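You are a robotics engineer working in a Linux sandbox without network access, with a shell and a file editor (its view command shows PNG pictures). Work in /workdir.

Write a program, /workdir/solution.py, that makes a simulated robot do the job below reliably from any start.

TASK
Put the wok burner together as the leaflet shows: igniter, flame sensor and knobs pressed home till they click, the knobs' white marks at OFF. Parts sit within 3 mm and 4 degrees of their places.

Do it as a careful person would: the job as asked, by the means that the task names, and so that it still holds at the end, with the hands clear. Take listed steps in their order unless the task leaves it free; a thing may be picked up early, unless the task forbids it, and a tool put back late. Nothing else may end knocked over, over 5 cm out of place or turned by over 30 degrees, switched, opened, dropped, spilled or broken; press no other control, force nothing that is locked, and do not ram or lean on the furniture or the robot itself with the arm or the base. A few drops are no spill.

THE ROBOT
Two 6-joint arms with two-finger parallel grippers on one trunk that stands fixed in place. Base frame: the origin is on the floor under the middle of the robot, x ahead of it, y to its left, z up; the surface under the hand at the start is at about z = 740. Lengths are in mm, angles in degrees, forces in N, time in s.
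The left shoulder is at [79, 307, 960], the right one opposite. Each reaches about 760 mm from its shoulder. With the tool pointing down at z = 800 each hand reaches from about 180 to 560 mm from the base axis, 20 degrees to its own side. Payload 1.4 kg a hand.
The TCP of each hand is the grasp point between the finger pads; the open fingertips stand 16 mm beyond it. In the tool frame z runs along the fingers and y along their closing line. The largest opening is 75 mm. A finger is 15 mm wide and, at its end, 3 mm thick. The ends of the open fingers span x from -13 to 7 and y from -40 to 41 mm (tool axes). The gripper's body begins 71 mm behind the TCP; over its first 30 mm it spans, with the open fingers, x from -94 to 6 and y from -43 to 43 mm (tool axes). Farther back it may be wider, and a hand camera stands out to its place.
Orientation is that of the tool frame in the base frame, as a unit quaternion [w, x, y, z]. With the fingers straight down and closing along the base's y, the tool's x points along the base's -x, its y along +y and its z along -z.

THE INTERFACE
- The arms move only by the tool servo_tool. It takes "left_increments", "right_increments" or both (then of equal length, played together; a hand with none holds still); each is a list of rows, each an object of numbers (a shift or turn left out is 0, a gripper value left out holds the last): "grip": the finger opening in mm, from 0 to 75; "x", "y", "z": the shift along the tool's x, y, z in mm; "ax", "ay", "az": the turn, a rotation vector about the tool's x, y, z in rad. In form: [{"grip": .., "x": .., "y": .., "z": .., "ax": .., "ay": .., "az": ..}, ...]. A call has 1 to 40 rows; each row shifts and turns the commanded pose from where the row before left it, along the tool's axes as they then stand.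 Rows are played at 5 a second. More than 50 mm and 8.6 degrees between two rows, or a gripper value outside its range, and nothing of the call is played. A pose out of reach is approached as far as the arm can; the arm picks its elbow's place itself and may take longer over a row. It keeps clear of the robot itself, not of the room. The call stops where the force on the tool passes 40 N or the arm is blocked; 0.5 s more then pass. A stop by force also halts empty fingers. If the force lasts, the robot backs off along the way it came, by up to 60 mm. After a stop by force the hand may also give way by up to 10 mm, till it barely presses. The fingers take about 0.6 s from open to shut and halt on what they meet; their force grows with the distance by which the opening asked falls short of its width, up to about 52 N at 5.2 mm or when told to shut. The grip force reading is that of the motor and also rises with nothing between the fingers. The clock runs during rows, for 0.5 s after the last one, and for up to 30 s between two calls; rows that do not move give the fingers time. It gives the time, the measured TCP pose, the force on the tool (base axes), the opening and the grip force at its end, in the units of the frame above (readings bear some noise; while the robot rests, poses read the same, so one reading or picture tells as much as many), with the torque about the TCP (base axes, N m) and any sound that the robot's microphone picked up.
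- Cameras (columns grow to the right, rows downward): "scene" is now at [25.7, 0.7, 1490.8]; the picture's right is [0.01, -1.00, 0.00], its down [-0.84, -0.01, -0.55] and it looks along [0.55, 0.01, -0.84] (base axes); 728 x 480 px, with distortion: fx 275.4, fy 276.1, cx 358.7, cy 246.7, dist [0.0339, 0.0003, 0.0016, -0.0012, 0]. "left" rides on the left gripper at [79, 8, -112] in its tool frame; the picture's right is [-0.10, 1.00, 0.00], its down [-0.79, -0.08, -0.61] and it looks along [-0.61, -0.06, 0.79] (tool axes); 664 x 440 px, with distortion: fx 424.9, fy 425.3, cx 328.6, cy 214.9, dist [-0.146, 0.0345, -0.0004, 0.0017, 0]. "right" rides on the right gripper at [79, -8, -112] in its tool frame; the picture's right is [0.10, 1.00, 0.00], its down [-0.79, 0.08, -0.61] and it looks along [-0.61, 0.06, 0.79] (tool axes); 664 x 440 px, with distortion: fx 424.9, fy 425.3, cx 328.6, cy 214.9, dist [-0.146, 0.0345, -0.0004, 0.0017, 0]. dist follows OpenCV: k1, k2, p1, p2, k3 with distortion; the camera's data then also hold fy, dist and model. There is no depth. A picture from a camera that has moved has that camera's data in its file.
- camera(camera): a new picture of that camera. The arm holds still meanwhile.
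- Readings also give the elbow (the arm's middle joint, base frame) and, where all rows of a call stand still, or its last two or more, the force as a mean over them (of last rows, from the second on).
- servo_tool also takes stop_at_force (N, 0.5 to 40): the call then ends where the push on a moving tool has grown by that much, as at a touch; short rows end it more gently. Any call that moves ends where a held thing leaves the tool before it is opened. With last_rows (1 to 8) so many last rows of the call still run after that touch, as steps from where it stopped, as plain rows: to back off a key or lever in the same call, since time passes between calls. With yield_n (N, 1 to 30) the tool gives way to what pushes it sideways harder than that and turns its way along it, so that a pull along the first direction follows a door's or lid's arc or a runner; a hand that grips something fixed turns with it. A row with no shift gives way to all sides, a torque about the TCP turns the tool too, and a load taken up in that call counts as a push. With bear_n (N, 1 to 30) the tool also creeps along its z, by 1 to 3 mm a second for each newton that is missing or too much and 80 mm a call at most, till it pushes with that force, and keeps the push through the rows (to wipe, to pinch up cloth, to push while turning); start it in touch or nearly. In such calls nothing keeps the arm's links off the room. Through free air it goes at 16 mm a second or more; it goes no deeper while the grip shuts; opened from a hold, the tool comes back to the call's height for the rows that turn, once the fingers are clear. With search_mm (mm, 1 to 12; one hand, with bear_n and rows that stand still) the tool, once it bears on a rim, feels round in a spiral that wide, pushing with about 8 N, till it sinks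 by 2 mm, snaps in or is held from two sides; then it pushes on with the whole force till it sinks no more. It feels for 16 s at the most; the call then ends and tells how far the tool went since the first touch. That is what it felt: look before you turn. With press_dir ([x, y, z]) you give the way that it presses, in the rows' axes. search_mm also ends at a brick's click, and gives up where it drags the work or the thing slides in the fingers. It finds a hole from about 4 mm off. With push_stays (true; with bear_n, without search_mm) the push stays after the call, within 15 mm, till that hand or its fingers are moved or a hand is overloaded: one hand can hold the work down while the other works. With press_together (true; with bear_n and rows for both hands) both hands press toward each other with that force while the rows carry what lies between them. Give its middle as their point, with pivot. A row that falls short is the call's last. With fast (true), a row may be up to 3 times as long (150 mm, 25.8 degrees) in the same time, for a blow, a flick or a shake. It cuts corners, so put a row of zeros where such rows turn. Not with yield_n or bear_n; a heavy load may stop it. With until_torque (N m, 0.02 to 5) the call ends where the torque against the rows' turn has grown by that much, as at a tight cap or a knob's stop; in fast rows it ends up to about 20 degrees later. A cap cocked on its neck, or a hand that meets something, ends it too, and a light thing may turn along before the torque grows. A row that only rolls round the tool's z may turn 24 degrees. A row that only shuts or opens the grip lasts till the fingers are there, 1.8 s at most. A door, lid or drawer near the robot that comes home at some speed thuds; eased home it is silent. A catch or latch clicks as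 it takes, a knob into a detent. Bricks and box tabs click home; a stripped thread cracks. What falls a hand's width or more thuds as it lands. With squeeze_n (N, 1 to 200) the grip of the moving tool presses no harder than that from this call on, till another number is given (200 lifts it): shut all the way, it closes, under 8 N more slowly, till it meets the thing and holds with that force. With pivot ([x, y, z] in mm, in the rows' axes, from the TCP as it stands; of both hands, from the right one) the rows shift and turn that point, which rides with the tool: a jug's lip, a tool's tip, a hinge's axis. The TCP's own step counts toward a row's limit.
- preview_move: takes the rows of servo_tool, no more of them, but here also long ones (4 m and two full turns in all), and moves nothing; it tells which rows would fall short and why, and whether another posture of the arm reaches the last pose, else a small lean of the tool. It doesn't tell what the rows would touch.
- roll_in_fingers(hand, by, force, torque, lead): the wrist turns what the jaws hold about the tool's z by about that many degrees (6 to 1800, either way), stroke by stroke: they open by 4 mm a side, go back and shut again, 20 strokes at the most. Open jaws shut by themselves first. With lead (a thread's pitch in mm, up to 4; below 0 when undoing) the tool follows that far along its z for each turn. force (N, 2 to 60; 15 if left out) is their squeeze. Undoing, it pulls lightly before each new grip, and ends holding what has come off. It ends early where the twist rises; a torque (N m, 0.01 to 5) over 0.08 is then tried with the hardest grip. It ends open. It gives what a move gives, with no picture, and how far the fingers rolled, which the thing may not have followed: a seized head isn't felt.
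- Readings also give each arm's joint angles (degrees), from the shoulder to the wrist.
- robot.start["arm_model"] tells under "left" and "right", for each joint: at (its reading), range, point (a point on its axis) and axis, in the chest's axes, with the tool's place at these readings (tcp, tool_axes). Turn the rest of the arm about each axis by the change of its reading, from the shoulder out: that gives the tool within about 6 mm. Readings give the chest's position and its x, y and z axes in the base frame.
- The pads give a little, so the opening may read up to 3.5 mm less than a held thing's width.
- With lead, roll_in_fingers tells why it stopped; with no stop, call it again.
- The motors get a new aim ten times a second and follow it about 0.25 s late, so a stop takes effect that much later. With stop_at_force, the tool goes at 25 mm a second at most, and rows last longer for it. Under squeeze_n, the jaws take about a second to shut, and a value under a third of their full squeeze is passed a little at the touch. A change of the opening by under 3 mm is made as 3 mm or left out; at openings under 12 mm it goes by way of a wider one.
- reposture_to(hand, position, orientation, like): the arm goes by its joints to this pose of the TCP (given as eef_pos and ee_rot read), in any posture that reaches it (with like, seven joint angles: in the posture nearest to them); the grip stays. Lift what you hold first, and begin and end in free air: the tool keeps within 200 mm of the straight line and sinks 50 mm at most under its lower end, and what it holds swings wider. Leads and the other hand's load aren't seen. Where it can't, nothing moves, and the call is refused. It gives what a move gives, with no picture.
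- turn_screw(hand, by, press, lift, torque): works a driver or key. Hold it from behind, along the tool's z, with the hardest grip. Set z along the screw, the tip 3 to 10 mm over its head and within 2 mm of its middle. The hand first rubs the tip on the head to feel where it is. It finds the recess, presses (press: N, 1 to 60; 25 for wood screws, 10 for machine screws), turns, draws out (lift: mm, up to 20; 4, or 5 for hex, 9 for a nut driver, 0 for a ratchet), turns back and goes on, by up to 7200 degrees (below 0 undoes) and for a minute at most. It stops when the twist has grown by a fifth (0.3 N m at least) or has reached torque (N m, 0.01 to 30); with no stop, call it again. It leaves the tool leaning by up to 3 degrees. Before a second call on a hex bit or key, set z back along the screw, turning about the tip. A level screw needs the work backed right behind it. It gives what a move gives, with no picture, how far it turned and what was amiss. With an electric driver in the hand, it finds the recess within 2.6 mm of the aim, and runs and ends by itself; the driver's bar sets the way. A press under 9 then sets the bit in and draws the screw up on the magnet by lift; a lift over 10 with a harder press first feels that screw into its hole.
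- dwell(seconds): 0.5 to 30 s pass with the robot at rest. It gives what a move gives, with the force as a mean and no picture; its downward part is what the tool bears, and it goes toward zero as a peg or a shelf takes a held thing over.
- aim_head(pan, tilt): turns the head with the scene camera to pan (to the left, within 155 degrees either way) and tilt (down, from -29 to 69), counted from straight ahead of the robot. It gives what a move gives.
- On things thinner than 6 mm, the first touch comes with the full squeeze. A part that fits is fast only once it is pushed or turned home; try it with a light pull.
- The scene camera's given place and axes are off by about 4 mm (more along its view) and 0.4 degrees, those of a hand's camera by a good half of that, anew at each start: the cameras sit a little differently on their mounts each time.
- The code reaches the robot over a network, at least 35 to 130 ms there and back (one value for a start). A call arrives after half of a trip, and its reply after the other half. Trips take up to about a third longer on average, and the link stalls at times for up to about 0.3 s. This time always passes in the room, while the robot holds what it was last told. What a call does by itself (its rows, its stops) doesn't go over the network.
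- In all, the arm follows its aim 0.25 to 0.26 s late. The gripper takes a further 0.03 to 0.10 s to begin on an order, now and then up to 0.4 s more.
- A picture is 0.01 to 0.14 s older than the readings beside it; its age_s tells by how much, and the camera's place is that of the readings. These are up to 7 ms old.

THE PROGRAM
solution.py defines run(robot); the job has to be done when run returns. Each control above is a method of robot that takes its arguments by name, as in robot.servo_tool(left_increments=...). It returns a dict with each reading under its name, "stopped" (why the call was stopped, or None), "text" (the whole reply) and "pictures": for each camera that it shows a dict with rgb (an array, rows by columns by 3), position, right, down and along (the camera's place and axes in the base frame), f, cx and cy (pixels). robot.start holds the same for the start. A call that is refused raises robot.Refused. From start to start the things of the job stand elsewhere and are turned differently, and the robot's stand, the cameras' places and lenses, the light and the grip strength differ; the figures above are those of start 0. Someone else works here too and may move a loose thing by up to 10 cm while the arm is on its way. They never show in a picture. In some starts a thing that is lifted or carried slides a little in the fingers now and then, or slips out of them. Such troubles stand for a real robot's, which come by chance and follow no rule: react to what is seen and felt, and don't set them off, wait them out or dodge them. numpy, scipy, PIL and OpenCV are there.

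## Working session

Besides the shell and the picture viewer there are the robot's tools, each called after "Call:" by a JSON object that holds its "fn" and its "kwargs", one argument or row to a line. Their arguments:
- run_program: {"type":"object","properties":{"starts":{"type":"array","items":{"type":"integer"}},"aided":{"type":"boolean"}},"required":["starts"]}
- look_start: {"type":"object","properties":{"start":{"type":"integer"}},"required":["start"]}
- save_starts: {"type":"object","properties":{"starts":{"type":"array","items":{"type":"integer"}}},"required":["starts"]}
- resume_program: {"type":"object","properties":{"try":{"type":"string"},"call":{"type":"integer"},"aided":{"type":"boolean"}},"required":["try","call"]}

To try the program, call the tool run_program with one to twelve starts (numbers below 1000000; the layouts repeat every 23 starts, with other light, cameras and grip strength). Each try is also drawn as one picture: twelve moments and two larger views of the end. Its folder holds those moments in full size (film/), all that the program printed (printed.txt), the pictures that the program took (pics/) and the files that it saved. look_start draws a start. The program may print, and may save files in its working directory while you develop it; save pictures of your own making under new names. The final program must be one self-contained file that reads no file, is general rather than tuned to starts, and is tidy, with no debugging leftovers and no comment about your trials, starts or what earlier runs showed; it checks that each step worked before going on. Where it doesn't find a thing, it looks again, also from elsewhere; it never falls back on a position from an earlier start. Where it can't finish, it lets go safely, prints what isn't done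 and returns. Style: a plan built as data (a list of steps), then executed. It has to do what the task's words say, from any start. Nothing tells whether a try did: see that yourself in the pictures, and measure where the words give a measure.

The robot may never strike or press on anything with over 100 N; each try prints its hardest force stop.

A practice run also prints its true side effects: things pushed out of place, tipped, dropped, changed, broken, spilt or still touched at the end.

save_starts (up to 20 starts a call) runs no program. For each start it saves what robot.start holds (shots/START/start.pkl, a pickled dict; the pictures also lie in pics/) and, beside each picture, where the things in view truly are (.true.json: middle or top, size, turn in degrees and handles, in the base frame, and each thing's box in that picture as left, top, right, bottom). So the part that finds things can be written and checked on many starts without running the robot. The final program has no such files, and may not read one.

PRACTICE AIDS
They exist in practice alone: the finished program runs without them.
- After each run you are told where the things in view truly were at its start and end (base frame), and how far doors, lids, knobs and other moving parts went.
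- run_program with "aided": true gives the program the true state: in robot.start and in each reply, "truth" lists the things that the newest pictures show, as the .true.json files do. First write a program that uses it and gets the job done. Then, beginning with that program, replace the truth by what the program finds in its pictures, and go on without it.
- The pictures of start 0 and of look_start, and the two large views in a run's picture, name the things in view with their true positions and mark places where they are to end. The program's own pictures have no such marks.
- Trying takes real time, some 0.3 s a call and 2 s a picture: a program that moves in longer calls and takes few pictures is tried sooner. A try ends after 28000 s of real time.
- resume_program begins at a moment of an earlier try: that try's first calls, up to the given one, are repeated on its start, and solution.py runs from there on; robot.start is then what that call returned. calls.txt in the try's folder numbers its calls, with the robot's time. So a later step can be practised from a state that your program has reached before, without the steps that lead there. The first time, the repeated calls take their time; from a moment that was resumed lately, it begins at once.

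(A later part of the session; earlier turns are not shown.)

```bash
cd /workdir && cat src/a_math.py src/b_solids.py src/c_models.py
```

```text
import contextlib
import functools
import itertools
import math
from collections import namedtuple

import cv2
import numpy as np
from scipy.sparse.csgraph import shortest_path
from scipy.spatial import ConvexHull
from scipy.spatial.transform import Rotation

# Lengths are in mm and forces in N. A pose is a 4 x 4 matrix.
TABLE = 740.0
UP = np.array([0.0, 0.0, 1.0])


class Failed(Exception):
    """A step did not work out."""


# ---------------------------------------------------------------- poses

def rot(vector):
    return cv2.Rodrigues(np.asarray(vector, float))[0]


def rotvec(matrix):
    return Rotation.from_matrix(matrix[:3, :3]).as_rotvec()


def pose(place=(0, 0, 0), axes=None, yaw=0.0):
    out = np.eye(4)
    out[:3, :3] = rot(UP * math.radians(yaw)) if axes is None else axes
    out[:3, 3] = place
    return out


def inv(frame):
    axes = frame[:3, :3].T
    return pose(-axes @ frame[:3, 3], axes)


def apply(frame, points):
    return np.asarray(points, float) @ frame[:3, :3].T + frame[:3, 3]


def nudged(frame, twist):
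    """The pose shifted by twist[:3] and turned about its own origin by twist[3:]."""
    return pose(frame[:3, 3] + twist[:3], rot(twist[3:]) @ frame[:3, :3])


def shifted(frame, shift):
    return pose(frame[:3, 3] + shift, frame[:3, :3])


def gap(start, end):
    """The twist that nudges start to end."""
    return np.r_[end[:3, 3] - start[:3, 3], rotvec(end[:3, :3] @ start[:3, :3].T)]


def yaw_of(frame):
    return math.degrees(math.atan2(frame[1, 0], frame[0, 0]))


def tilt_of(frame):
    return math.degrees(math.acos(np.clip(frame[2, 2], -1, 1)))


def wrap(degrees):
    return (degrees + 180) % 360 - 180


def heading(degrees):
    return np.array([math.cos(math.radians(degrees)), math.sin(math.radians(degrees)), 0.0])


def unit(vectors):
    return vectors / np.maximum(np.linalg.norm(vectors, axis=-1, keepdims=True), 1e-9)


def tool_pose(place, yaw, lean):
    """Fingers down, leaning by `lean` degrees towards the heading `yaw`, closing level."""
    axes = rot(UP * math.radians(yaw)) @ rot([0, -math.radians(lean), 0]) @ np.diag([-1.0, 1.0, -1.0])
    return pose(place, axes)


# ---------------------------------------------------------------- solids and their edges

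BLACK, WARM, GREEN, WHITE, METAL, HIDDEN = range(6)


def edge_rows(points, along, face_a, face_b, rounding, look):
    """Edge samples: point, direction, normals of the two faces, rounding radius, look."""
    count = len(points)
    columns = [np.broadcast_to(v, (count, 3)) for v in (points, along, face_a, face_b)]
    return np.c_[np.hstack(columns), np.full(count, rounding), np.full(count, look)]


def spread(length):
    count = int(3 + 1.31 * math.sqrt(length))
    return (np.arange(count)[:, None] + 0.5) / count


class Tube:
    """An upright cylinder, hollow if it has a bore."""

    def __init__(self, radius, low, high, look, bore=0.0, at=(0, 0), rounding=0.8):
        self.radius, self.low, self.high, self.bore = radius, low, high, bore
        self.look, self.rounding, self.at = look, rounding, np.array([*at, 0.0])

    def edges(self):
        rows = []
        for radius, side in ((self.radius, 1), (self.bore, -1)):
            if radius:
                turn = 2 * np.pi * spread(50 * radius)
                out = np.c_[np.cos(turn), np.sin(turn), 0 * turn]
                for height, face in ((self.high, UP), (self.low, -UP)):
                    rows.append(edge_rows(self.at + radius * out + height * UP, np.cross(UP, out),
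                                          side * out, face, self.rounding, self.look))
        return np.vstack(rows)

    def flanks(self, eye):
        """The two lines where the wall turns away from the eye."""
        towards = (eye - self.at) * [1, 1, 0]
        cosine = min(self.radius / max(np.linalg.norm(towards), 1e-6), 0.999)
        towards = unit(towards)
        heights = self.low + 1 + (self.high - self.low - 2) * spread(self.high - self.low)
        rows = []
        for side in (1, -1):
            out = cosine * towards + side * math.sqrt(1 - cosine ** 2) * np.cross(UP, towards)
            rows.append(edge_rows(self.at + self.radius * out + heights * UP, UP, unit(out + 0.2 * towards),
                                  unit(out - 0.2 * towards), 0.0, self.look))
        return np.vstack(rows)

    def blocks(self, points, eye):
        """Which lines from the points to the eye pass through the solid."""
        start, way = points - self.at, eye - points
        rise = np.where(np.abs(way[:, 2]) < 1e-6, 1e-6, way[:, 2])
        ends = np.sort((np.array([self.low, self.high]) - start[:, 2:]) / rise[:, None], axis=1).clip(0, 1)
        a, b, c = (way[:, :2] ** 2).sum(1) + 1e-9, (start * way)[:, :2].sum(1), (start[:, :2] ** 2).sum(1)
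        t = np.c_[ends, np.clip(-b / a, ends[:, 0], ends[:, 1])]
        square = a[:, None] * t * t + 2 * b[:, None] * t + c[:, None]
        return (ends[:, 1] > ends[:, 0]) & (square.min(1) < self.radius ** 2) & (square.max(1) > self.bore ** 2)

    def distance(self, points):
        local = points - self.at
        radial = np.hypot(local[:, 0], local[:, 1])
        sideways = np.maximum(radial - self.radius, self.bore - radial if self.bore else -np.inf)
        return np.maximum(sideways, np.maximum(local[:, 2] - self.high, self.low - local[:, 2]))


class Hull:
    """A convex solid around some corners."""

    def __init__(self, corners, look, rounding=0.8):
        self.corners, self.look, self.rounding = np.asarray(corners, float), look, rounding
        self.hull = ConvexHull(self.corners)
        self.planes = self.hull.equations[np.unique(self.hull.equations.round(4), axis=0, return_index=True)[1]]

    def edges(self):
        rows = {}
        for face, corners in enumerate(self.hull.simplices):
            for k, other in enumerate(self.hull.neighbors[face]):
                one, two = self.hull.equations[[face, other], :3]
                ends = tuple(sorted(np.delete(corners, k)))
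                if one @ two < 0.995:
                    a, b = self.corners[list(ends)]
                    points = a + (b - a) * (0.06 + 0.88 * spread(np.linalg.norm(b - a)))
                    rows[ends] = edge_rows(points, unit(b - a), one, two, self.rounding, self.look)
        return np.vstack([rows[ends] for ends in sorted(rows)])

    def blocks(self, points, eye):
        height = points @ self.planes[:, :3].T + self.planes[:, 3]
        slope = (eye - points) @ self.planes[:, :3].T
        cross = -height / np.where(np.abs(slope) < 1e-9, 1e-9, slope)
        return np.where(slope < -1e-9, cross, 0).max(1).clip(0) < np.where(slope >= -1e-9, cross, 1).min(1).clip(None, 1)

    def distance(self, points):
        return (points @ self.planes[:, :3].T + self.planes[:, 3]).max(1)


def box(half_x, half_y, low, high, look, frame=np.eye(4), rounding=0.8):
    corners = list(itertools.product((-half_x, half_x), (-half_y, half_y), (low, high)))
    return Hull(apply(frame, corners), look, rounding)


def stroke(corners, facing, look):
    """The border of a flat patch; seen from the side that it faces, the patch lies on the left."""
    corners, rows = np.asarray(corners, float), []
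    for a, b in zip(corners, corners[1:]):
        along = unit(b - a)
        out = unit(np.cross(along, facing))
        points = a + (b - a) * (0.05 + 0.9 * spread(np.linalg.norm(b - a)))
        rows.append(edge_rows(points, along, unit(0.01 * out + facing), unit(0.01 * out - facing), 0.0, look))
    return np.vstack(rows)


def rectangle(x0, x1, y0, y1, height, look):
    return stroke([(x, y, height) for x, y in ((x0, y0), (x1, y0), (x1, y1), (x0, y1), (x0, y0))], UP, look)


Contour = namedtuple("Contour", "place along out look is_outline")


class Shape:
    """Solids and painted borders that belong together, true to within `tolerance`."""

    def __init__(self, solids, borders=(), tolerance=0.15):
        self.solids, self.tolerance = solids, tolerance
        shown = [solid for solid in solids if solid.look != HIDDEN]
        self.tubes = [solid for solid in shown if isinstance(solid, Tube) and solid.high - solid.low > 4]
        self.rows = np.vstack([solid.edges() for solid in shown] + list(borders))
        self.points = np.vstack([solid.edges() for solid in solids] + list(borders))[:, :3]
        self.middle = (self.points.min(0) + self.points.max(0)) / 2
        self.reach = np.linalg.norm(self.points - self.middle, axis=1).max() + 3
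        self.top = self.points[:, 2].max()

    def contour(self, frame, others=()):
        """The edge points that an eye at the origin sees of the shape at `frame`, among other placed shapes."""
        eye = inv(frame)[:3, 3]
        rows = np.vstack([self.rows] + [tube.flanks(eye) for tube in self.tubes])
        point, along, one, two = (rows[:, k:k + 3] for k in (0, 3, 6, 9))
        sight, look = unit(eye - point), rows[:, 13].astype(int)
        facing = np.c_[(one * sight).sum(1), (two * sight).sum(1)]
        is_outline = facing.min(1) < 0.08
        middle, out = unit(one + two), unit(np.cross(along, sight))
        out *= np.where((out * middle).sum(1) < 0, -1, 1)[:, None]
        bulge = np.where(is_outline[:, None], out, middle)
        place = point + rows[:, 12:13] * (bulge - middle / np.maximum((one * middle).sum(1), 0.3)[:, None])
        before, beside = apply(frame, point + 0.5 * bulge + 0.8 * sight), apply(frame, point + 1.5 * out)
        keep = np.flatnonzero((facing.max(1) > 0.03) & (np.abs((along * sight).sum(1)) < 0.95))
        for other, other_frame in [(self, frame), *others]:
            back = inv(other_frame)
            keep = keep[~other.blocks(apply(back, before[keep]), back[:3, 3])]
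            is_outline[keep] &= ~other.blocks(apply(back, 3 * beside[keep]), back[:3, 3], look[keep])
        return Contour(apply(frame, place[keep]), along[keep] @ frame[:3, :3].T, out[keep] @ frame[:3, :3].T,
                       look[keep], (is_outline & (look != METAL))[keep])

    def blocks(self, points, eye, looks=None):
        """Which lines from the points to the eye meet a solid (of their own look, if looks are given)."""
        way = eye - points
        t = (((self.middle - points) * way).sum(1) / (way * way).sum(1)).clip(0, 1)
        near = np.linalg.norm(points + t[:, None] * way - self.middle, axis=1) < self.reach
        out = np.zeros(len(points), bool)
        for solid in self.solids:
            asked = near if looks is None else near & (looks == solid.look)
            if asked.any():
                out[asked] |= solid.blocks(points[asked], eye)
        return out

    def distance(self, points):
        return min(solid.distance(points).min() for solid in self.solids)


def clearance(shape, frame, other, other_frame):
    """Roughly the gap between two placed shapes; below zero where they overlap."""
    relative = inv(other_frame) @ frame
    apart = np.linalg.norm(apply(relative, shape.middle) - other.middle) - shape.reach - other.reach
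    if apart > 10:
        return apart
    return min(other.distance(apply(relative, shape.points)), shape.distance(apply(inv(relative), other.points)))


# ---------------------------------------------------------------- the things of the job and the hand

PLATE = 70.0
BASE_HALF = np.array([130.0, 145.0, 0.0])
BURNER = np.array([0.0, 30.0, 0.0])
SLOTS = [pose(BURNER + 105 * heading(turn) + PLATE * UP, yaw=turn) for turn in (45, 135, 225, 315)]
SPINDLES = [pose((x, -110, 74)) for x in (-55, 55)]
BASE = Shape([box(*BASE_HALF[:2], 10, PLATE - 0.3, HIDDEN), Tube(20, PLATE, 77, METAL, 0, BURNER[:2], 1.5),
              Tube(9.8, PLATE, 82, WHITE, 6.2, (-72, 30)), Tube(9.8, PLATE, 82, WARM, 6.2, (72, 30))]
             + [box(18.5, 9.5, 0, 16, BLACK, slot) for slot in SLOTS]
             + [Tube(4, 74, 86, WARM, 0, spindle[:2, 3]) for spindle in SPINDLES]
             + [Tube(9, PLATE, 74, METAL, 0, spindle[:2, 3]) for spindle in SPINDLES],
             [rectangle(x, x + 99.3, -138, -72.7, PLATE, WHITE) for x in (-121.2, 21.9)])

TRAY_HALF, TRAY_FLOOR, TRAY_TO_EDGE = np.array([135.0, 159.5]), 4.0, 205.0
TRAY = Shape([box(130, 155, 0, TRAY_FLOOR - 0.3, HIDDEN)]
             + [box(2, 155, 0, 9.5, HIDDEN, pose((x, 0, 0))) for x in (-132, 132)]
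             + [box(130, 2, 0, 9.5, HIDDEN, pose((0, y, 0))) for y in (-156.5, 156.5)],
             [rectangle(-135, 135, -159.5, 159.5, 10, GREEN)], tolerance=1.0)

# A grip: the width between the fingers, how low their tips go on the part, how far the tips reach past the spot that
# they hold, where that spot lies on the part, and the hand's headings that suit it.
Grip = namedtuple("Grip", "width floor depth spot turns", defaults=((0, 0), (0,)))
ANY_TURN, LENGTHWISE = tuple(range(0, 360, 15)), (0, 180)
SLOT_GRIP = Grip(19, 3.0, 9)

# A pinch picks up a part that has fallen over: the width, the spot held, and the part's axis that the fingers close along.
Pinch = namedtuple("Pinch", "width spot axis")
X, Y, Z = range(3)

# A kind of part: `entry` is how deep it sinks into its seat, `clicks` whether it has to be pressed home, and `stored`
# its shape together with the holder that it stands in on the tray.
Kind = namedtuple("Kind", "name shape grips pinches entry is_round clicks stored", defaults=(True, False, None))


def pin(name, look, tip):
    top = [Tube(4, 29, 31, METAL, rounding=0.3), Tube(tip, 31, 42, METAL)]
    return Kind(name, Shape([Tube(6, 0, 29, look), *top]), [Grip(12, 16, 8)], [Pinch(12, (0, 0, 5), X)], 12, clicks=True,
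                stored=Shape([Tube(6, 11, 29, look), *top, Tube(10, 0, 12, METAL, 7)]))


IGNITER, SENSOR = pin("igniter", WHITE, 1.6), pin("flame sensor", WARM, 2.9)
BODY = Kind("burner body", Shape([Tube(52, 0, 15.5, METAL), Tube(52, 15.5, 16, WHITE, rounding=0.2),
                                  Tube(37, 16, 23, METAL, 33), Tube(11, 16, 36, METAL, rounding=2)]),
            [Grip(22, 19, 9)], [Pinch(22, (0, 0, 30), X), Pinch(16, (45, 0, 8), Z)], 7)
OUTER_CROWN = Kind("outer crown", Shape([Tube(52, 0, 17, WARM, 38)]), [Grip(14, 9, 5, (0, y)) for y in (-45, 45)],
                   [Pinch(14, (45, 0, 8.5), X), Pinch(17, (45, 0, 8.5), Z)], 7)
CAP_RING = Kind("outer cap ring", Shape([Tube(54, 7, 13, BLACK, 32.7), Tube(37, 0, 7, BLACK, 32.7)]),
                [Grip(21, 2, 7, (0, y)) for y in (-43.5, 43.5)],
                [Pinch(21, (43.5, 0, 8.5), X), Pinch(6, (47, 0, 10), Z)], 7)
INNER_CROWN = Kind("inner crown", Shape([Tube(19, 0, 28, WARM, 12.4)]), [Grip(38, 15, 7)],
                   [Pinch(38, (0, 0, 7), X), Pinch(28, (12, 0, 14), Z)], 20)
INNER_CAP = Kind("inner cap", Shape([Tube(21, 7, 13.4, BLACK), Tube(11, 0, 7, BLACK)]), [Grip(42, 3.5, 7)],
                 [Pinch(42, (0, 0, 9), X), Pinch(22, (0, 0, 3), X), Pinch(13, (5, 0, 7), Z)], 7)
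SUPPORT_ARM = Hull([(x, y, z) for x, heights in ((-14.8, (46, 65.8)), (-60.3, (55.8, 62.7)))
                    for z in heights for y in (-6, 6)], BLACK, 0.6)
POST_AND_ARM = [box(14.8, 6, 0, 66, BLACK, rounding=0.6), SUPPORT_ARM]
SUPPORT = Kind("pan support", Shape(POST_AND_ARM),
               [Grip(12, 38, 16, (0, 0), LENGTHWISE), Grip(12, 43, 14, (-20, 0), LENGTHWISE)],
               [Pinch(width, (0, 0, z), axis) for width, axis in ((30, X), (12, Y)) for z in (10, 25)]
               + [Pinch(12, (-42, 0, 58), axis) for axis in (Y, Z)], 16, False,
               stored=Shape(POST_AND_ARM + [box(18.6, 9.7, 0, 16, METAL)]))
BAR_ENDS = Grip(39, 17, 5, (0, 0), LENGTHWISE)
KNOB = Kind("knob", Shape([Tube(21, 0, 12.3, BLACK), box(6.4, 19.6, 10, 30, BLACK, rounding=2)],
                          [rectangle(-1.7, 1.7, 2.6, 18.6, 30, WHITE)]),
            [Grip(13, 15, 9, (0, 0), (90, 270)), BAR_ENDS, Grip(42, 2.5, 6, (0, 0), ANY_TURN)],
            [Pinch(42, (0, 0, 6), X), Pinch(42, (0, 0, 6), Y), Pinch(13, (0, 0, 22), X), Pinch(30, (0, 0, 15), Z)],
            12, False, True)
BAR_TIPS = [pinch for side in (-1, 1) for pinch in (Pinch(13, (0, 15 * side, 26), X), Pinch(39, (3 * side, 0, 26), Y))]

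# A seat: the kind of part that belongs there, the kind that it rests on (None for the base), and its pose from there.
Seat = namedtuple("Seat", "kind on local")
SEATS = ([Seat(IGNITER, None, pose((-72, 30, PLATE))), Seat(SENSOR, None, pose((72, 30, PLATE))),
          Seat(BODY, None, pose(BURNER + PLATE * UP)), Seat(OUTER_CROWN, BODY, pose(16 * UP)),
          Seat(CAP_RING, OUTER_CROWN, pose(10 * UP)), Seat(INNER_CROWN, BODY, pose(16 * UP)),
          Seat(INNER_CAP, INNER_CROWN, pose(21 * UP))]
         + [Seat(SUPPORT, None, slot) for slot in SLOTS] + [Seat(KNOB, None, spindle) for spindle in SPINDLES])
BARE_SPOTS = [(0, -110, PLATE), (-108, 30, PLATE), (108, 30, PLATE), (0, 122, PLATE)]

FINGERTIP = 15.5
# Levels of a finger in the tool frame: z, its far and near x, and its thickness.
FINGER = [(FINGERTIP, -4, 7, 2), (8, -11, 8, 3), (-18, -30, 9.2, 6.5), (-47, -55, 9.5, 19), (-72, -70, 10, 26)]
CARRIAGE = box(56, 68, -105, -54, BLACK, pose((-44, 0, 0)))
WRIST = box(45, 45, -220, -105, HIDDEN, pose((-44, 0, 0)))
CAMERA = box(22, 30, -26, 8, HIDDEN, pose((79, 0, -112), rot([0, -0.66, 0])))
HAND = Shape([CARRIAGE, WRIST, CAMERA])


def finger_solids(opening, margins):
    levels = [[(x, opening / 2 + y, z + margin) for x in (far - margin, near + margin) for y in (-margin, thick + margin)]
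              for (z, far, near, thick), margin in zip(FINGER, margins)]
    return [Hull(np.vstack(piece) * (1, side, 1), BLACK) for side in (1, -1) for piece in (levels[:3], levels[2:])]


@functools.lru_cache(None)
def finger_bulk(opening):
    """The room that the fingers need."""
    return Shape(finger_solids(opening, (0, 0, 0, 5, 5)))


@functools.lru_cache(None)
def hand_shadow(opening):
    """What the hand hides from its own camera."""
    return Shape(finger_solids(opening, [1.2] * len(FINGER)) + [CARRIAGE])


def finger_borders(opening):
    far = np.array([(-10.1, 0, 9), (-20.4, 0, -4), (-28.9, 0, -18), (-38.5, 0, -33)])
    near = np.array([(8.5, 1.5, 10), (8.2, 2.9, 5), (8.1, 5.3, -9), (9.2, 6.5, -18), (9.3, 12.8, -33)])
    borders = []
    for side in (1, -1):
        for corners, facing in [(near[::-side], (1, 0, 0))] + [(far[::side], (0, -side, 0))] * (opening > 25):
            borders.append(stroke((corners + [0, opening / 2, 0]) * [1, side, 1], facing, BLACK))
    return Shape([], borders)


def pad_spot(depth):
    """The middle of the pads, that far from the fingertips, in the tool frame."""
    return np.array([1.5 - 0.42 * depth, 0, FINGERTIP - depth])


def grip_pose(grip, turn, lean):
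    """The tool's pose in the frame of the part that it holds."""
    tool = tool_pose((0, 0, 0), turn, lean)
    spot, lowest = apply(tool, [pad_spot(grip.depth), (FINGER[0][2], 0, FINGERTIP)])
    return shifted(tool, (*(grip.spot - spot[:2]), grip.floor - lowest[2]))


def pinch_poses(pinch, depth):
    """The tool's poses in the frame of the part, from all around the line that the fingers close along."""
    axes = np.roll(np.eye(3), pinch.axis - Y, axis=0)
    return [pose(pinch.spot, axes @ rot([0, math.radians(turn), 0])) @ pose(yaw=roll) @ pose(-pad_spot(depth))
            for turn in ANY_TURN for roll in LENGTHWISE]
```

```bash
cd /workdir && cat src/d_picture.py src/e_belief.py
```

```text
# ---------------------------------------------------------------- pictures (all poses are in the camera's frame)

Fit = namedtuple("Fit", "frame information pull score count evidence")


def tints(colour):
    """Lightness, warmth and greenness."""
    red, green, blue = np.moveaxis(colour, -1, 0)
    total = red + green + blue + 30
    return np.stack([np.log(total), (red - blue) / total, (green - np.maximum(red, blue)) / total], axis=-1)


def likeness(look, inside, outside):
    """From 0 to 1: how well the tints on both sides suit the outline of a thing of that look."""
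    light, warm, green = np.moveaxis(inside - outside, -1, 0)
    on_green = outside[..., 2] > 0.05
    white = np.where(on_green, np.minimum(-15 * green, 5 * light + 1.7), np.maximum(5 * light, -3 * light))
    black = np.maximum(-4 * light, on_green * np.minimum(-15 * green, 1.5 - 4 * light))
    return np.select([look == BLACK, look == WARM, look == GREEN], [black, 12 * warm, 25 * green], white).clip(0, 1)


class Picture:
    def __init__(self, shot):
        self.rgb = cv2.GaussianBlur(np.asarray(shot["rgb"], np.float32), (0, 0), 0.6)
        self.focal = np.array([shot["f"], shot.get("fy", shot["f"])])
        self.centre = np.array([shot["cx"], shot["cy"]])
        self.dist = np.asarray(shot.get("dist", np.zeros(5)), float)
        self.size = np.array(self.rgb.shape[1::-1])
        self.tints = tints(self.rgb)
        self.free = np.pad(np.ones(self.size[::-1] - 4, np.uint8), 2)

    def project(self, points):
        depth = np.maximum(points[..., 2], 1e-3)
        x, y = np.clip(points[..., 0] / depth, -1.3, 1.3), np.clip(points[..., 1] / depth, -1.0, 1.0)
        k1, k2, p1, p2, k3 = self.dist
        r = x * x + y * y
        scale = 1 + r * (k1 + r * (k2 + r * k3))
        return np.stack([x * scale + 2 * p1 * x * y + p2 * (r + 2 * x * x),
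                         y * scale + p1 * (r + 2 * y * y) + 2 * p2 * x * y], axis=-1) * self.focal + self.centre

    def contains(self, points, margin=4):
        pixels = self.project(points)
        return ((pixels > margin) & (pixels < self.size - 1 - margin)).all(-1) & (points[..., 2] > 20)

    def mask(self, solids, frame):
        for solid in solids:
            pixels = self.project(apply(frame, solid.edges()[:, :3]))
            cv2.fillConvexPoly(self.free, cv2.convexHull(pixels.astype(np.int32)), 0)

    def rate(self, shape, frame, twists, depth):
        """How well the colours `depth` inside and outside of the shape's outline suit each nudge of the frame."""
        contour = shape.contour(frame)
        chosen = np.flatnonzero(contour.is_outline)
        chosen = chosen[::len(chosen) // 70 + 1]
        look, turns = contour.look[chosen], Rotation.from_rotvec(twists[:, 3:]).as_matrix()
        found, free = [], 1
        for side in (-1, 1):
            arms = contour.place[chosen] + side * depth * contour.out[chosen] - frame[:3, 3]
            pixels = self.project(arms @ turns.transpose(0, 2, 1) + (frame[:3, 3] + twists[:, :3])[:, None])
            u, v = np.moveaxis((pixels + 0.5).clip(0, self.size - 1).astype(int), -1, 0)
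            found.append(self.tints[v, u])
            free = free * self.free[v, u]
        coloured = np.maximum(found[0][..., 1] / 0.1, found[0][..., 2] / 0.04)
        own = np.select([look == WARM, look == GREEN], [found[0][..., 1] / 0.1, 1], 2 - coloured).clip(0, 1)
        return (likeness(look, *found) * own * free).sum(1) / np.maximum(free.sum(1), 0.6 * len(chosen) + 1)

    def slopes(self, contour, origin):
        """For each edge point: its pixel, its outward normal, and how far a twist moves it along that normal."""
        pixels = self.project(contour.place)
        moves = np.stack([self.project(contour.place + 0.1 * axis) - pixels for axis in np.eye(3)], axis=2) / 0.1
        normals = unit(np.einsum("nij,nj->ni", moves, contour.along)[:, ::-1] * [-1, 1])
        slopes = np.einsum("ni,nij->nj", normals, moves)
        side = np.where((slopes * contour.out).sum(1) < 0, -1, 1)[:, None]
        return pixels, normals * side, np.c_[slopes, np.cross(contour.place - origin, slopes)] * side

    def nearest_edges(self, contour, pixels, normals, scale):
        """Along each normal: the offset of the most likely edge, and how likely it is."""
        steps = np.arange(-int(3 * scale) - 3, int(3 * scale) + 4.0)
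        line = pixels[:, None] + steps[:, None] * normals[:, None]
        aside = 1.3 * normals[:, None, ::-1] * [-1, 1]
        strips = [cv2.remap(self.rgb, (line + k * aside).astype(np.float32), None, cv2.INTER_LINEAR,
                            borderMode=cv2.BORDER_REPLICATE) for k in (-1, 0, 1)]
        colour = sum(strips) / 3
        step = np.linalg.norm(colour[:, 1:-3] - colour[:, 3:-1], axis=2)
        sideways = np.linalg.norm(strips[0] - strips[2], axis=2)[:, 2:-2]
        contrast = np.maximum(step - 0.7 * sideways, 0) ** 2 / (colour.mean(2)[:, 2:-2] + 12)
        suits = likeness(contour.look[:, None], tints(colour[:, :-4]), tints(colour[:, 4:]))
        match = contrast / (contrast + 1.5) * np.where(contour.is_outline[:, None], suits, 0.4)
        before, here, after = step[:, :-2], step[:, 1:-1], step[:, 2:]
        offsets = steps[3:-3] + (0.5 * (before - after) / np.minimum(before - 2 * here + after, -1e-6)).clip(-0.5, 0.5)
        weights = match[:, 1:-1] * (here >= before) * (here > after) * np.exp(-0.5 * (offsets / scale) ** 2)
        best = np.arange(len(pixels)), weights.argmax(1)
        return offsets[best], weights[best]

    def visible(self, shape, frame, others):
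        contour = shape.contour(frame, others)
        keep = self.contains(contour.place)
        return Contour(*(column[keep] for column in contour))

    def fit(self, shape, expected, covariance, others, frame, scale):
        """Draws the shape from `frame` onto the edges, first from `scale` pixels away, mindful of what was expected."""
        drawn = None
        for scale in [*np.geomspace(scale, 1.3, 2 + int(2.5 * math.log(scale))), 1.3]:
            if drawn is None or np.abs(gap(drawn, frame) * [1, 1, 1, 50, 50, 50]).max() > 1:
                drawn, contour = frame, self.visible(shape, frame, others)
            if len(contour.place) < 8:
                return Fit(frame, np.zeros((6, 6)), np.zeros(6), 0.0, 0, 0.0)
            moved = contour._replace(place=apply(frame @ inv(drawn), contour.place))
            pixels, normals, slopes = self.slopes(moved, frame[:3, 3])
            offsets, weights = self.nearest_edges(contour, pixels, normals, scale)
            trust = weights / (0.5 * scale ** 2 + shape.tolerance ** 2 * (slopes[:, :3] ** 2).sum(1))
            information = slopes.T @ (slopes * trust[:, None])
            pull = slopes.T @ (trust * offsets) + information @ gap(expected, frame)
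            twist = covariance @ np.linalg.solve(np.eye(6) + information @ covariance, pull)
            frame = nudged(expected, twist)
        found, count = np.minimum(weights / 0.5, 1), contour.is_outline.sum()
        return Fit(frame, information, pull - information @ twist, found[contour.is_outline].sum() / (count + 2), count,
                   found.sum())

    def follow(self, shape, expected, covariance, others):
        """The best fit near the expected pose; where that is vague, poses are tried at random first."""
        slopes = self.slopes(self.visible(shape, expected, others), expected[:3, 3])[2]
        doubt = math.sqrt(((slopes @ covariance) * slopes).sum() / max(len(slopes), 1))
        fits = [self.fit(shape, expected, covariance, others, expected, np.clip(1.5 * doubt, 2, 8))]
        if doubt > 2 and fits[0].score < 0.8:
            values, vectors = np.linalg.eigh(covariance)
            draws = np.random.default_rng(0).normal(0, 1.4, (2500, 6))
            twists = (draws * np.sqrt(values.clip(0))) @ vectors.T
            scale = np.clip(0.4 * doubt, 3, 6)
            ratings = self.rate(shape, expected, twists, scale * expected[2, 3] / self.focal[0])
            for k in np.argsort(0.002 * (draws ** 2).sum(1) - ratings)[:3]:
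                fits.append(self.fit(shape, expected, covariance, others, nudged(expected, twists[k]), scale))
        return max(fits, key=lambda fit: fit.evidence)


# ---------------------------------------------------------------- what is believed about poses

def sigmas(shift, turn):
    """Six standard deviations, from one or three in mm and one or three in degrees."""
    return np.r_[np.broadcast_to(shift, 3), np.radians(np.broadcast_to(turn, 3))]


def carried(slopes, arm):
    """How a frame moves that rides at the offset `arm` on a frame that moves by `slopes`."""
    return np.vstack([slopes[:3] + np.cross(slopes[3:].T, arm).T, slopes[3:]])


def turned(frame):
    return np.kron(np.eye(2), frame[:3, :3])


def sight_noise(shape, frame):
    """How far a fit may be off as a whole, because the shape is not quite true."""
    sight, turn = unit(frame[:3, 3]), shape.tolerance / shape.reach
    noise = np.diag(np.repeat([shape.tolerance ** 2, turn ** 2], 3))
    noise[:3, :3] += np.outer(sight, sight) * (turn * np.linalg.norm(frame[:3, 3])) ** 2
    return noise


class Belief:
    """A Kalman filter over the small corrections to every pose and to the arms' readings."""

    def __init__(self):
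        self.mean, self.covariance = np.zeros(0), np.zeros((0, 0))

    def reserve(self, deviations):
        index = np.arange(len(deviations)) + len(self.mean)
        self.mean = np.r_[self.mean, np.zeros(len(index))]
        self.covariance = np.pad(self.covariance, (0, len(index)))
        self.fade(index, 0.0, deviations)
        return index

    def fade(self, index, kept, deviations):
        """Forgets all but the share `kept` of what is known about these corrections."""
        self.mean[index] *= kept
        self.covariance[index] *= kept
        self.covariance[:, index] *= kept
        self.covariance[index, index] += (1 - kept ** 2) * np.square(deviations)

    def learn(self, observe, fit, noise):
        """Takes in a fit of the pose that observe() gives together with its slopes."""
        prior = self.mean
        for _ in range(3):
            frame, slopes = observe()
            spread = slopes @ self.covariance @ slopes.T + noise
            gain = self.covariance @ slopes.T @ np.linalg.inv(np.eye(6) + fit.information @ spread)
            self.mean = prior + gain @ (fit.pull - fit.information @ (gap(fit.frame, frame) + slopes @ (prior - self.mean)))
        covariance = self.covariance - gain @ fit.information @ slopes @ self.covariance
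        self.covariance = (covariance + covariance.T) / 2

    def locate(self):
        """The root of all poses: the robot's base frame."""
        return np.eye(4), np.zeros((6, len(self.mean)))


class Thing:
    """A shape whose pose is estimated relative to what carries it."""

    def __init__(self, belief, shape, kind=None):
        self.belief, self.shape, self.kind = belief, shape, kind
        self.is_round = bool(kind and kind.is_round)
        self.index = belief.reserve(np.zeros(6))
        self.parent, self.anchor, self.score = None, np.eye(4), None
        self.was_seen = self.was_taken = self.has_clicked = False

    def put(self, parent, anchor, deviations):
        self.parent, self.anchor = parent, anchor
        self.belief.fade(self.index, 0.0, deviations)

    def local(self):
        return nudged(self.anchor, self.belief.mean[self.index])

    def locate(self):
        """The pose, and how it changes with the belief's corrections."""
        outer, slopes = self.parent.locate()
        frame = outer @ self.local()
        slopes = carried(slopes, frame[:3, 3] - outer[:3, 3])
        slopes[:, self.index] += turned(outer)
        return frame, slopes

    def frame(self):
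        return self.locate()[0]

    def relative_to(self, other):
        (frame, slopes), (outer, outer_slopes) = self.locate(), other.locate()
        return inv(outer) @ frame, turned(outer).T @ (slopes - carried(outer_slopes, frame[:3, 3] - outer[:3, 3]))

    def attach(self, parent):
        change = np.eye(len(self.belief.mean))
        self.anchor, change[self.index] = self.relative_to(parent)
        self.parent = parent
        self.belief.mean[self.index] = 0
        self.belief.covariance = change @ self.belief.covariance @ change.T

    def loosen(self, deviations, about=(0, 0, 0)):
        """Allows for a move along and around the parent's axes, through the thing's own point `about`."""
        moves = carried(np.diag(deviations), -self.local()[:3, :3] @ about)
        self.belief.covariance[np.ix_(self.index, self.index)] += moves @ moves.T

    def expected(self, camera):
        """The pose at which the camera should see the thing, and its covariance."""
        frame, slopes = self.relative_to(camera)
        return frame, slopes @ self.belief.covariance @ slopes.T + sight_noise(self.shape, frame)

    def fit(self, picture, camera, others):
        return picture.follow(self.shape, *self.expected(camera), others)

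    def learn(self, camera, fit):
        self.belief.learn(lambda: self.relative_to(camera), fit, sight_noise(self.shape, fit.frame))
```

```bash
cd /workdir && cat src/f_arm.py src/g_motion.py
```

```text
# ---------------------------------------------------------------- the arms

JOINTS = [0, 1, 3, 4, 5, 6]
STIFFNESS = np.array([80, 80, 80, 10, 10, 10.0]) * 1000
DRIFT, SWIVEL_PLAY = sigmas(1.0, 0.25), math.radians(0.11)
MOST_INWARD, LEAST_BENT = np.radians([67, 18])


def angle_about(axis, start, end):
    start, end = start - axis * (axis @ start), end - axis * (axis @ end)
    return math.atan2(np.linalg.det([axis, start, end]), start @ end)


class Chain:
    """Kinematics: a swivel, three parallel hinges, and two wrist joints whose axes meet."""

    def __init__(self, model, chest):
        self.at, self.limits = np.radians(model["at"])[JOINTS], np.radians(model["range"])[JOINTS]
        self.points = np.array(model["point"])[JOINTS] + chest
        self.axes = unit(np.array(model["axis"])[JOINTS])
        self.tool = pose(model["tcp"] + chest, Rotation.from_matrix(np.transpose(model["tool_axes"])).as_matrix())
        self.wrist = self.points[4] + self.axes[4] * (self.axes[4] @ (self.points[5] - self.points[4]))
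        self.limits += np.radians([3, -3])
        self.limits[0, 1], self.limits[2, 0] = MOST_INWARD, LEAST_BENT

    def forward(self, joints):
        """The tool's pose, and each joint's place and axis."""
        frame, points, axes = np.eye(4), [], []
        for point, axis, turn in zip(self.points, self.axes, joints - self.at):
            points.append(apply(frame, point))
            axes.append(frame[:3, :3] @ axis)
            turning = rot(axis * turn)
            frame = frame @ pose(point - turning @ point, turning)
        return frame @ self.tool, np.array(points), np.array(axes)

    def jacobian(self, joints):
        tool, points, axes = self.forward(joints)
        return np.c_[np.cross(axes, tool[:3, 3] - points), axes].T

    def weight(self, joints):
        """Roughly the torque in N m that the arm's own weight puts on each joint."""
        tool, points, axes = self.forward(joints)
        centres = [points[0], points[1:3].mean(0), points[2:4].mean(0), *points[3:5], apply(tool, (-44, 0, -100))]
        moments = np.cross(np.array(centres) - points[:, None], -UP) * np.array([0, 13, 10, 4, 4, 8])[:, None]
        return np.triu(np.einsum("ij,ikj->ik", axes, moments)).sum(1) / 1000

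    def angles(self, tool):
        """The joint angles for a pose, whatever their limits; the arm stretches towards one that is too far."""
        (swivel, hinge, _, _, side, roll), (foot, shoulder, elbow, knuckle) = self.axes, self.points[:4]
        motion, turns = tool @ inv(self.tool), np.zeros(6)
        wrist = apply(motion, self.wrist) - foot
        turns[0] = angle_about(swivel, self.wrist - foot, wrist)
        back = rot(-swivel * turns[0])
        rest = back @ motion[:3, :3]
        turns[4] = math.acos(np.clip(hinge @ rest @ roll, -1, 1)) * np.sign(angle_about(side, hinge, roll))
        turns[4] -= angle_about(side, hinge, roll)
        bent = rot(side * turns[4])
        pitch = angle_about(hinge, bent @ roll, rest @ roll)
        turns[5] = angle_about(roll, side, (rot(hinge * pitch) @ bent).T @ rest @ side)
        reach = foot + back @ wrist + rot(hinge * pitch) @ (knuckle - self.wrist) - shoulder
        upper, lower = elbow - shoulder, knuckle - elbow
        cosine = (reach @ reach - upper @ upper - lower @ lower) / (2 * math.sqrt((upper @ upper) * (lower @ lower)))
        turns[2] = math.acos(np.clip(cosine, -1, 1)) - angle_about(hinge, upper, lower)
        turns[1] = angle_about(hinge, upper + rot(hinge * turns[2]) @ lower, reach)
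        turns[3] = pitch - turns[1] - turns[2]
        return (self.at + turns + math.pi) % (2 * math.pi) - math.pi

    def inverse(self, tool):
        """The joint angles for a pose, or None where it is out of reach."""
        joints = self.angles(tool)
        return joints if ((joints > self.limits[:, 0]) & (joints < self.limits[:, 1])).all() else None


class Arm:
    """One arm: its readings, the pose that it was last told (`aim`), and where its tool truly is."""

    def __init__(self, robot, belief, side):
        self.belief, self.side, self.load, self.mishaps = belief, side, None, []
        self.chain = Chain(robot.start["arm_model"][side], np.array(robot.start["chest position"]))
        self.offsets = belief.reserve(np.radians(np.full(6, 1.3)))
        self.sag = belief.reserve(np.radians([0, 0.12, 0.15, 0.5, 0.5, 0]))
        self.drift = belief.reserve(DRIFT)
        self.joints, self.swivel = self.chain.at, 0.0
        self.note(robot.start)
        self.aim = self.reading
        shot = robot.start["pictures"][side]
        axes = Rotation.from_matrix(np.c_[shot["right"], shot["down"], shot["along"]]).as_matrix()
        self.camera, self.fingers = Thing(belief, None), Thing(belief, None)
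        self.camera.put(self, inv(self.reading) @ pose(shot["position"], axes), sigmas(2.0, 0.25))
        self.fingers.put(self, np.eye(4), np.zeros(6))

    def note(self, reply):
        turn = Rotation.from_quat(np.roll(reply[self.side + "_ee_rot"], -1))
        self.reading = pose(reply[self.side + "_eef_pos"], turn.as_matrix())
        self.opening = max(reply[self.side + "_opening"], 0.0)
        before, self.joints = self.joints, np.radians(reply[self.side + "_joint angles"])[JOINTS]
        self.belief.fade(self.drift, math.exp(-np.linalg.norm(self.joints - before) / 0.5), DRIFT)
        motor = math.radians(self.outward(apply(self.reading @ inv(self.chain.tool), self.chain.wrist)))
        self.swivel = np.clip(self.swivel, motor - SWIVEL_PLAY, motor + SWIVEL_PLAY)
        self.slack = np.r_[(self.swivel - motor) * self.chain.axes[0, 2], np.zeros(5)]
        self.bends = self.chain.jacobian(self.joints), self.chain.weight(self.joints)

    def error(self, joints, weight):
        """The motion that takes the tool from where it is read to where it is, at these joint angles."""
        bent = joints + self.slack + self.belief.mean[self.offsets] + self.belief.mean[self.sag] * weight
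        return self.chain.forward(bent)[0] @ inv(self.chain.forward(joints)[0])

    def locate(self):
        jacobian, weight = self.bends
        slopes = np.zeros((6, len(self.belief.mean)))
        slopes[:, self.offsets], slopes[:, self.sag], slopes[:, self.drift] = jacobian, jacobian * weight, np.eye(6)
        return nudged(self.error(self.joints, weight) @ self.reading, self.belief.mean[self.drift]), slopes

    def frame(self):
        return self.locate()[0]

    def reading_for(self, tool):
        """What the readings will be when the tool is truly at this pose."""
        joints = self.chain.angles(tool)
        return inv(self.error(joints, self.chain.weight(joints))) @ tool

    def leaning(self, reading, force):
        """The aim that makes the soft joints push with this force while the tool stays at that reading."""
        joints = self.chain.angles(reading)
        bent = joints + self.chain.jacobian(joints)[:3].T @ force / STIFFNESS
        return self.chain.forward(bent)[0] @ inv(self.chain.forward(joints)[0]) @ reading

    def outward(self, place):
        """The heading from the arm's foot to a place."""
        away = place - self.chain.points[0]
        return math.degrees(math.atan2(away[1], away[0]))

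    def in_reach(self, reading):
        """The pose, moved towards or away from the arm's foot, or else turned a little, till it is in reach."""
        outward = heading(self.outward(reading[:3, 3]))
        turns = [0 * UP] + [size * axis for size in (0.1, 0.25) for axis in (np.cross(outward, UP), UP, -UP)]
        for turn, way in itertools.product(turns, sorted(range(-300, 300, 2), key=abs)):
            moved = nudged(reading, np.r_[way * outward, turn])
            if self.chain.inverse(moved) is not None:
                return moved
        raise Failed("a pose is out of reach")

    def nearest(self, tool):
        """The pose that the tool can truly take, or one close by but hardly sideways of it; None if there is none."""
        outward = heading(self.outward(tool[:3, 3]))
        near = (shifted(tool, way * outward) for way in (0, -3, 3, -6, -10, -15, -20) if abs(way * outward @ tool[:3, 1]) < 5)
        return next((moved for moved in near if self.chain.inverse(self.reading_for(moved)) is not None), None)


# ---------------------------------------------------------------- moving

TRAVEL_HEIGHT = TABLE + 165


def eased(pose_at, step):
    """Poses along pose_at(0..1), at most `step` mm apart, with a gentle start and end."""
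    samples = [pose_at(share) for share in np.linspace(0, 1, 9)]
    gaps = np.array([gap(a, b) for a, b in zip(samples, samples[1:])])
    length = 8 * max(np.linalg.norm(gaps[:, :3], axis=1).max() / step, np.linalg.norm(gaps[:, 3:], axis=1).max() / 0.12)
    count = max(1, math.ceil(1.57 * length))
    return [pose_at((1 - math.cos(math.pi * k / count)) / 2) for k in range(1, count + 1)]


def between(start, end):
    twist = gap(start, end)
    return lambda share: nudged(start, share * twist)


def row(start, end):
    step = inv(start) @ end
    return dict(zip(("x", "y", "z", "ax", "ay", "az"), np.r_[step[:3, 3], rotvec(step)].tolist()))


class Mover:
    """Drives both arms."""

    def __init__(self, robot, belief):
        self.robot, self.parked = robot, set()
        self.arms = [Arm(robot, belief, side) for side in ("left", "right")]

    def call(self, control, **arguments):
        try:
            reply = control(**arguments)
        except self.robot.Refused as refusal:
            raise Failed(f"a move was refused: {refusal}") from refusal
        for arm in self.arms:
            arm.note(reply)
        return reply

    def send(self, rows, aims=None):
        reply = self.call(self.robot.servo_tool, **{arm.side + "_increments": rows[arm] for arm in rows})
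        trouble = reply["stopped"] or "out of reach" in reply["text"] and "cut short"
        for arm in rows:
            arm.aim = arm.reading if trouble else aims[arm] if aims else arm.aim
            if arm.load and any(sound in str(reply.get("heard")) for sound in ("snap", "click")):
                arm.load.has_clicked = True
        self.parked -= set(rows)
        if trouble:
            raise Failed(f"a move was {trouble}")

    def play(self, paths):
        """Takes one arm or both through equally long lists of aims."""
        for first in range(0, max(map(len, paths.values())), 40):
            aims = {arm: [arm.aim, *map(arm.in_reach, path[first:first + 40])] for arm, path in paths.items()}
            self.send({arm: [row(a, b) for a, b in zip(aims[arm], aims[arm][1:])] for arm in paths},
                      {arm: aims[arm][-1] for arm in paths})

    def grip(self, arm, opening):
        self.send({arm: [{"grip": float(opening)}]})

    def glide(self, arm, aim, step=6):
        self.play({arm: eased(between(arm.aim, aim), step)})

    def relax(self, arm):
        """Takes the strain off an arm that touches something."""
        self.glide(arm, arm.reading, 12)

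    def steer(self, arm, tool, tolerance=0.8):
        """Brings the tool to a pose near by, against the joints' friction."""
        for _ in range(10):
            error = gap(arm.frame(), tool)
            if math.hypot(*error[:2]) < tolerance and abs(error[2]) < 2 * tolerance and np.linalg.norm(error[3:]) < 0.015:
                return
            if np.linalg.norm(gap(arm.reading, arm.aim)[:3]) > (30 if arm.load else 15):
                self.relax(arm)
                break
            self.glide(arm, nudged(arm.aim, error * (1 if np.linalg.norm(error[:3]) > 3 else 0.7)))
        if np.linalg.norm(gap(arm.frame(), tool)[:3]) > 5:
            raise Failed("the hand is held up")

    def travel(self, arm, tool):
        """Goes up, over everything on the table, and down to the pose."""
        points = np.vstack([HAND.points, finger_bulk(round(arm.opening)).points])
        if arm.load:
            points = np.vstack([points, apply(arm.load.local(), arm.load.shape.points)])

        def raised(aim):
            return arm.in_reach(shifted(aim, max(TRAVEL_HEIGHT - apply(aim, points)[:, 2].min(), 0) * UP))

        def straight(start, end):
            return eased(lambda share: arm.in_reach(between(start, end)(share)), 30) + [end]

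        droop = np.clip(arm.aim[2, 3] - arm.reading[2, 3], 0, 20) if arm.load else 0
        goal = arm.in_reach(shifted(arm.reading_for(tool), droop * UP))
        if math.hypot(*gap(arm.aim, goal)[:2]) < 12 and np.linalg.norm(gap(arm.aim, goal)[3:]) < 0.15:
            path = straight(arm.aim, goal)
        else:
            ends = raised(arm.aim), raised(goal)
            first, last = (arm.chain.inverse(end) for end in ends)
            across = eased(lambda share: raised(arm.chain.forward(first + share * (last - first))[0]), 40)
            path = straight(arm.aim, ends[0]) + across + [ends[1]] + straight(ends[1], goal)
        self.play({arm: path})
        if not arm.load and np.linalg.norm(gap(arm.reading, arm.aim)[:3]) > 12:
            arm.aim = arm.reading

    def reposture(self, arm, aim):
        """Goes to the pose by the joints, which also works from an arm that is stretched out."""
        turn = np.roll(Rotation.from_matrix(aim[:3, :3]).as_quat(), 1)
        like = np.insert(np.degrees(arm.chain.inverse(aim)), 2, 0)
        reply = self.call(self.robot.reposture_to, hand=arm.side, position=aim[:3, 3].tolist(),
                          orientation=turn.tolist(), like=like.tolist())
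        arm.aim = arm.reading if reply["stopped"] else aim

    def park(self, arm):
        if arm not in self.parked:
            foot = arm.chain.points[0]
            tool = tool_pose((foot[0] + 220, 1.42 * foot[1], TABLE + 250), 20 * np.sign(foot[1]), 15)
            try:
                self.travel(arm, tool)
            except Failed:
                if arm.reading[2, 3] < TRAVEL_HEIGHT + 50:
                    raise
                self.reposture(arm, tool)
            self.parked.add(arm)

    def make_way_for(self, arm):
        for other in self.arms:
            if other is not arm:
                self.park(other)
```

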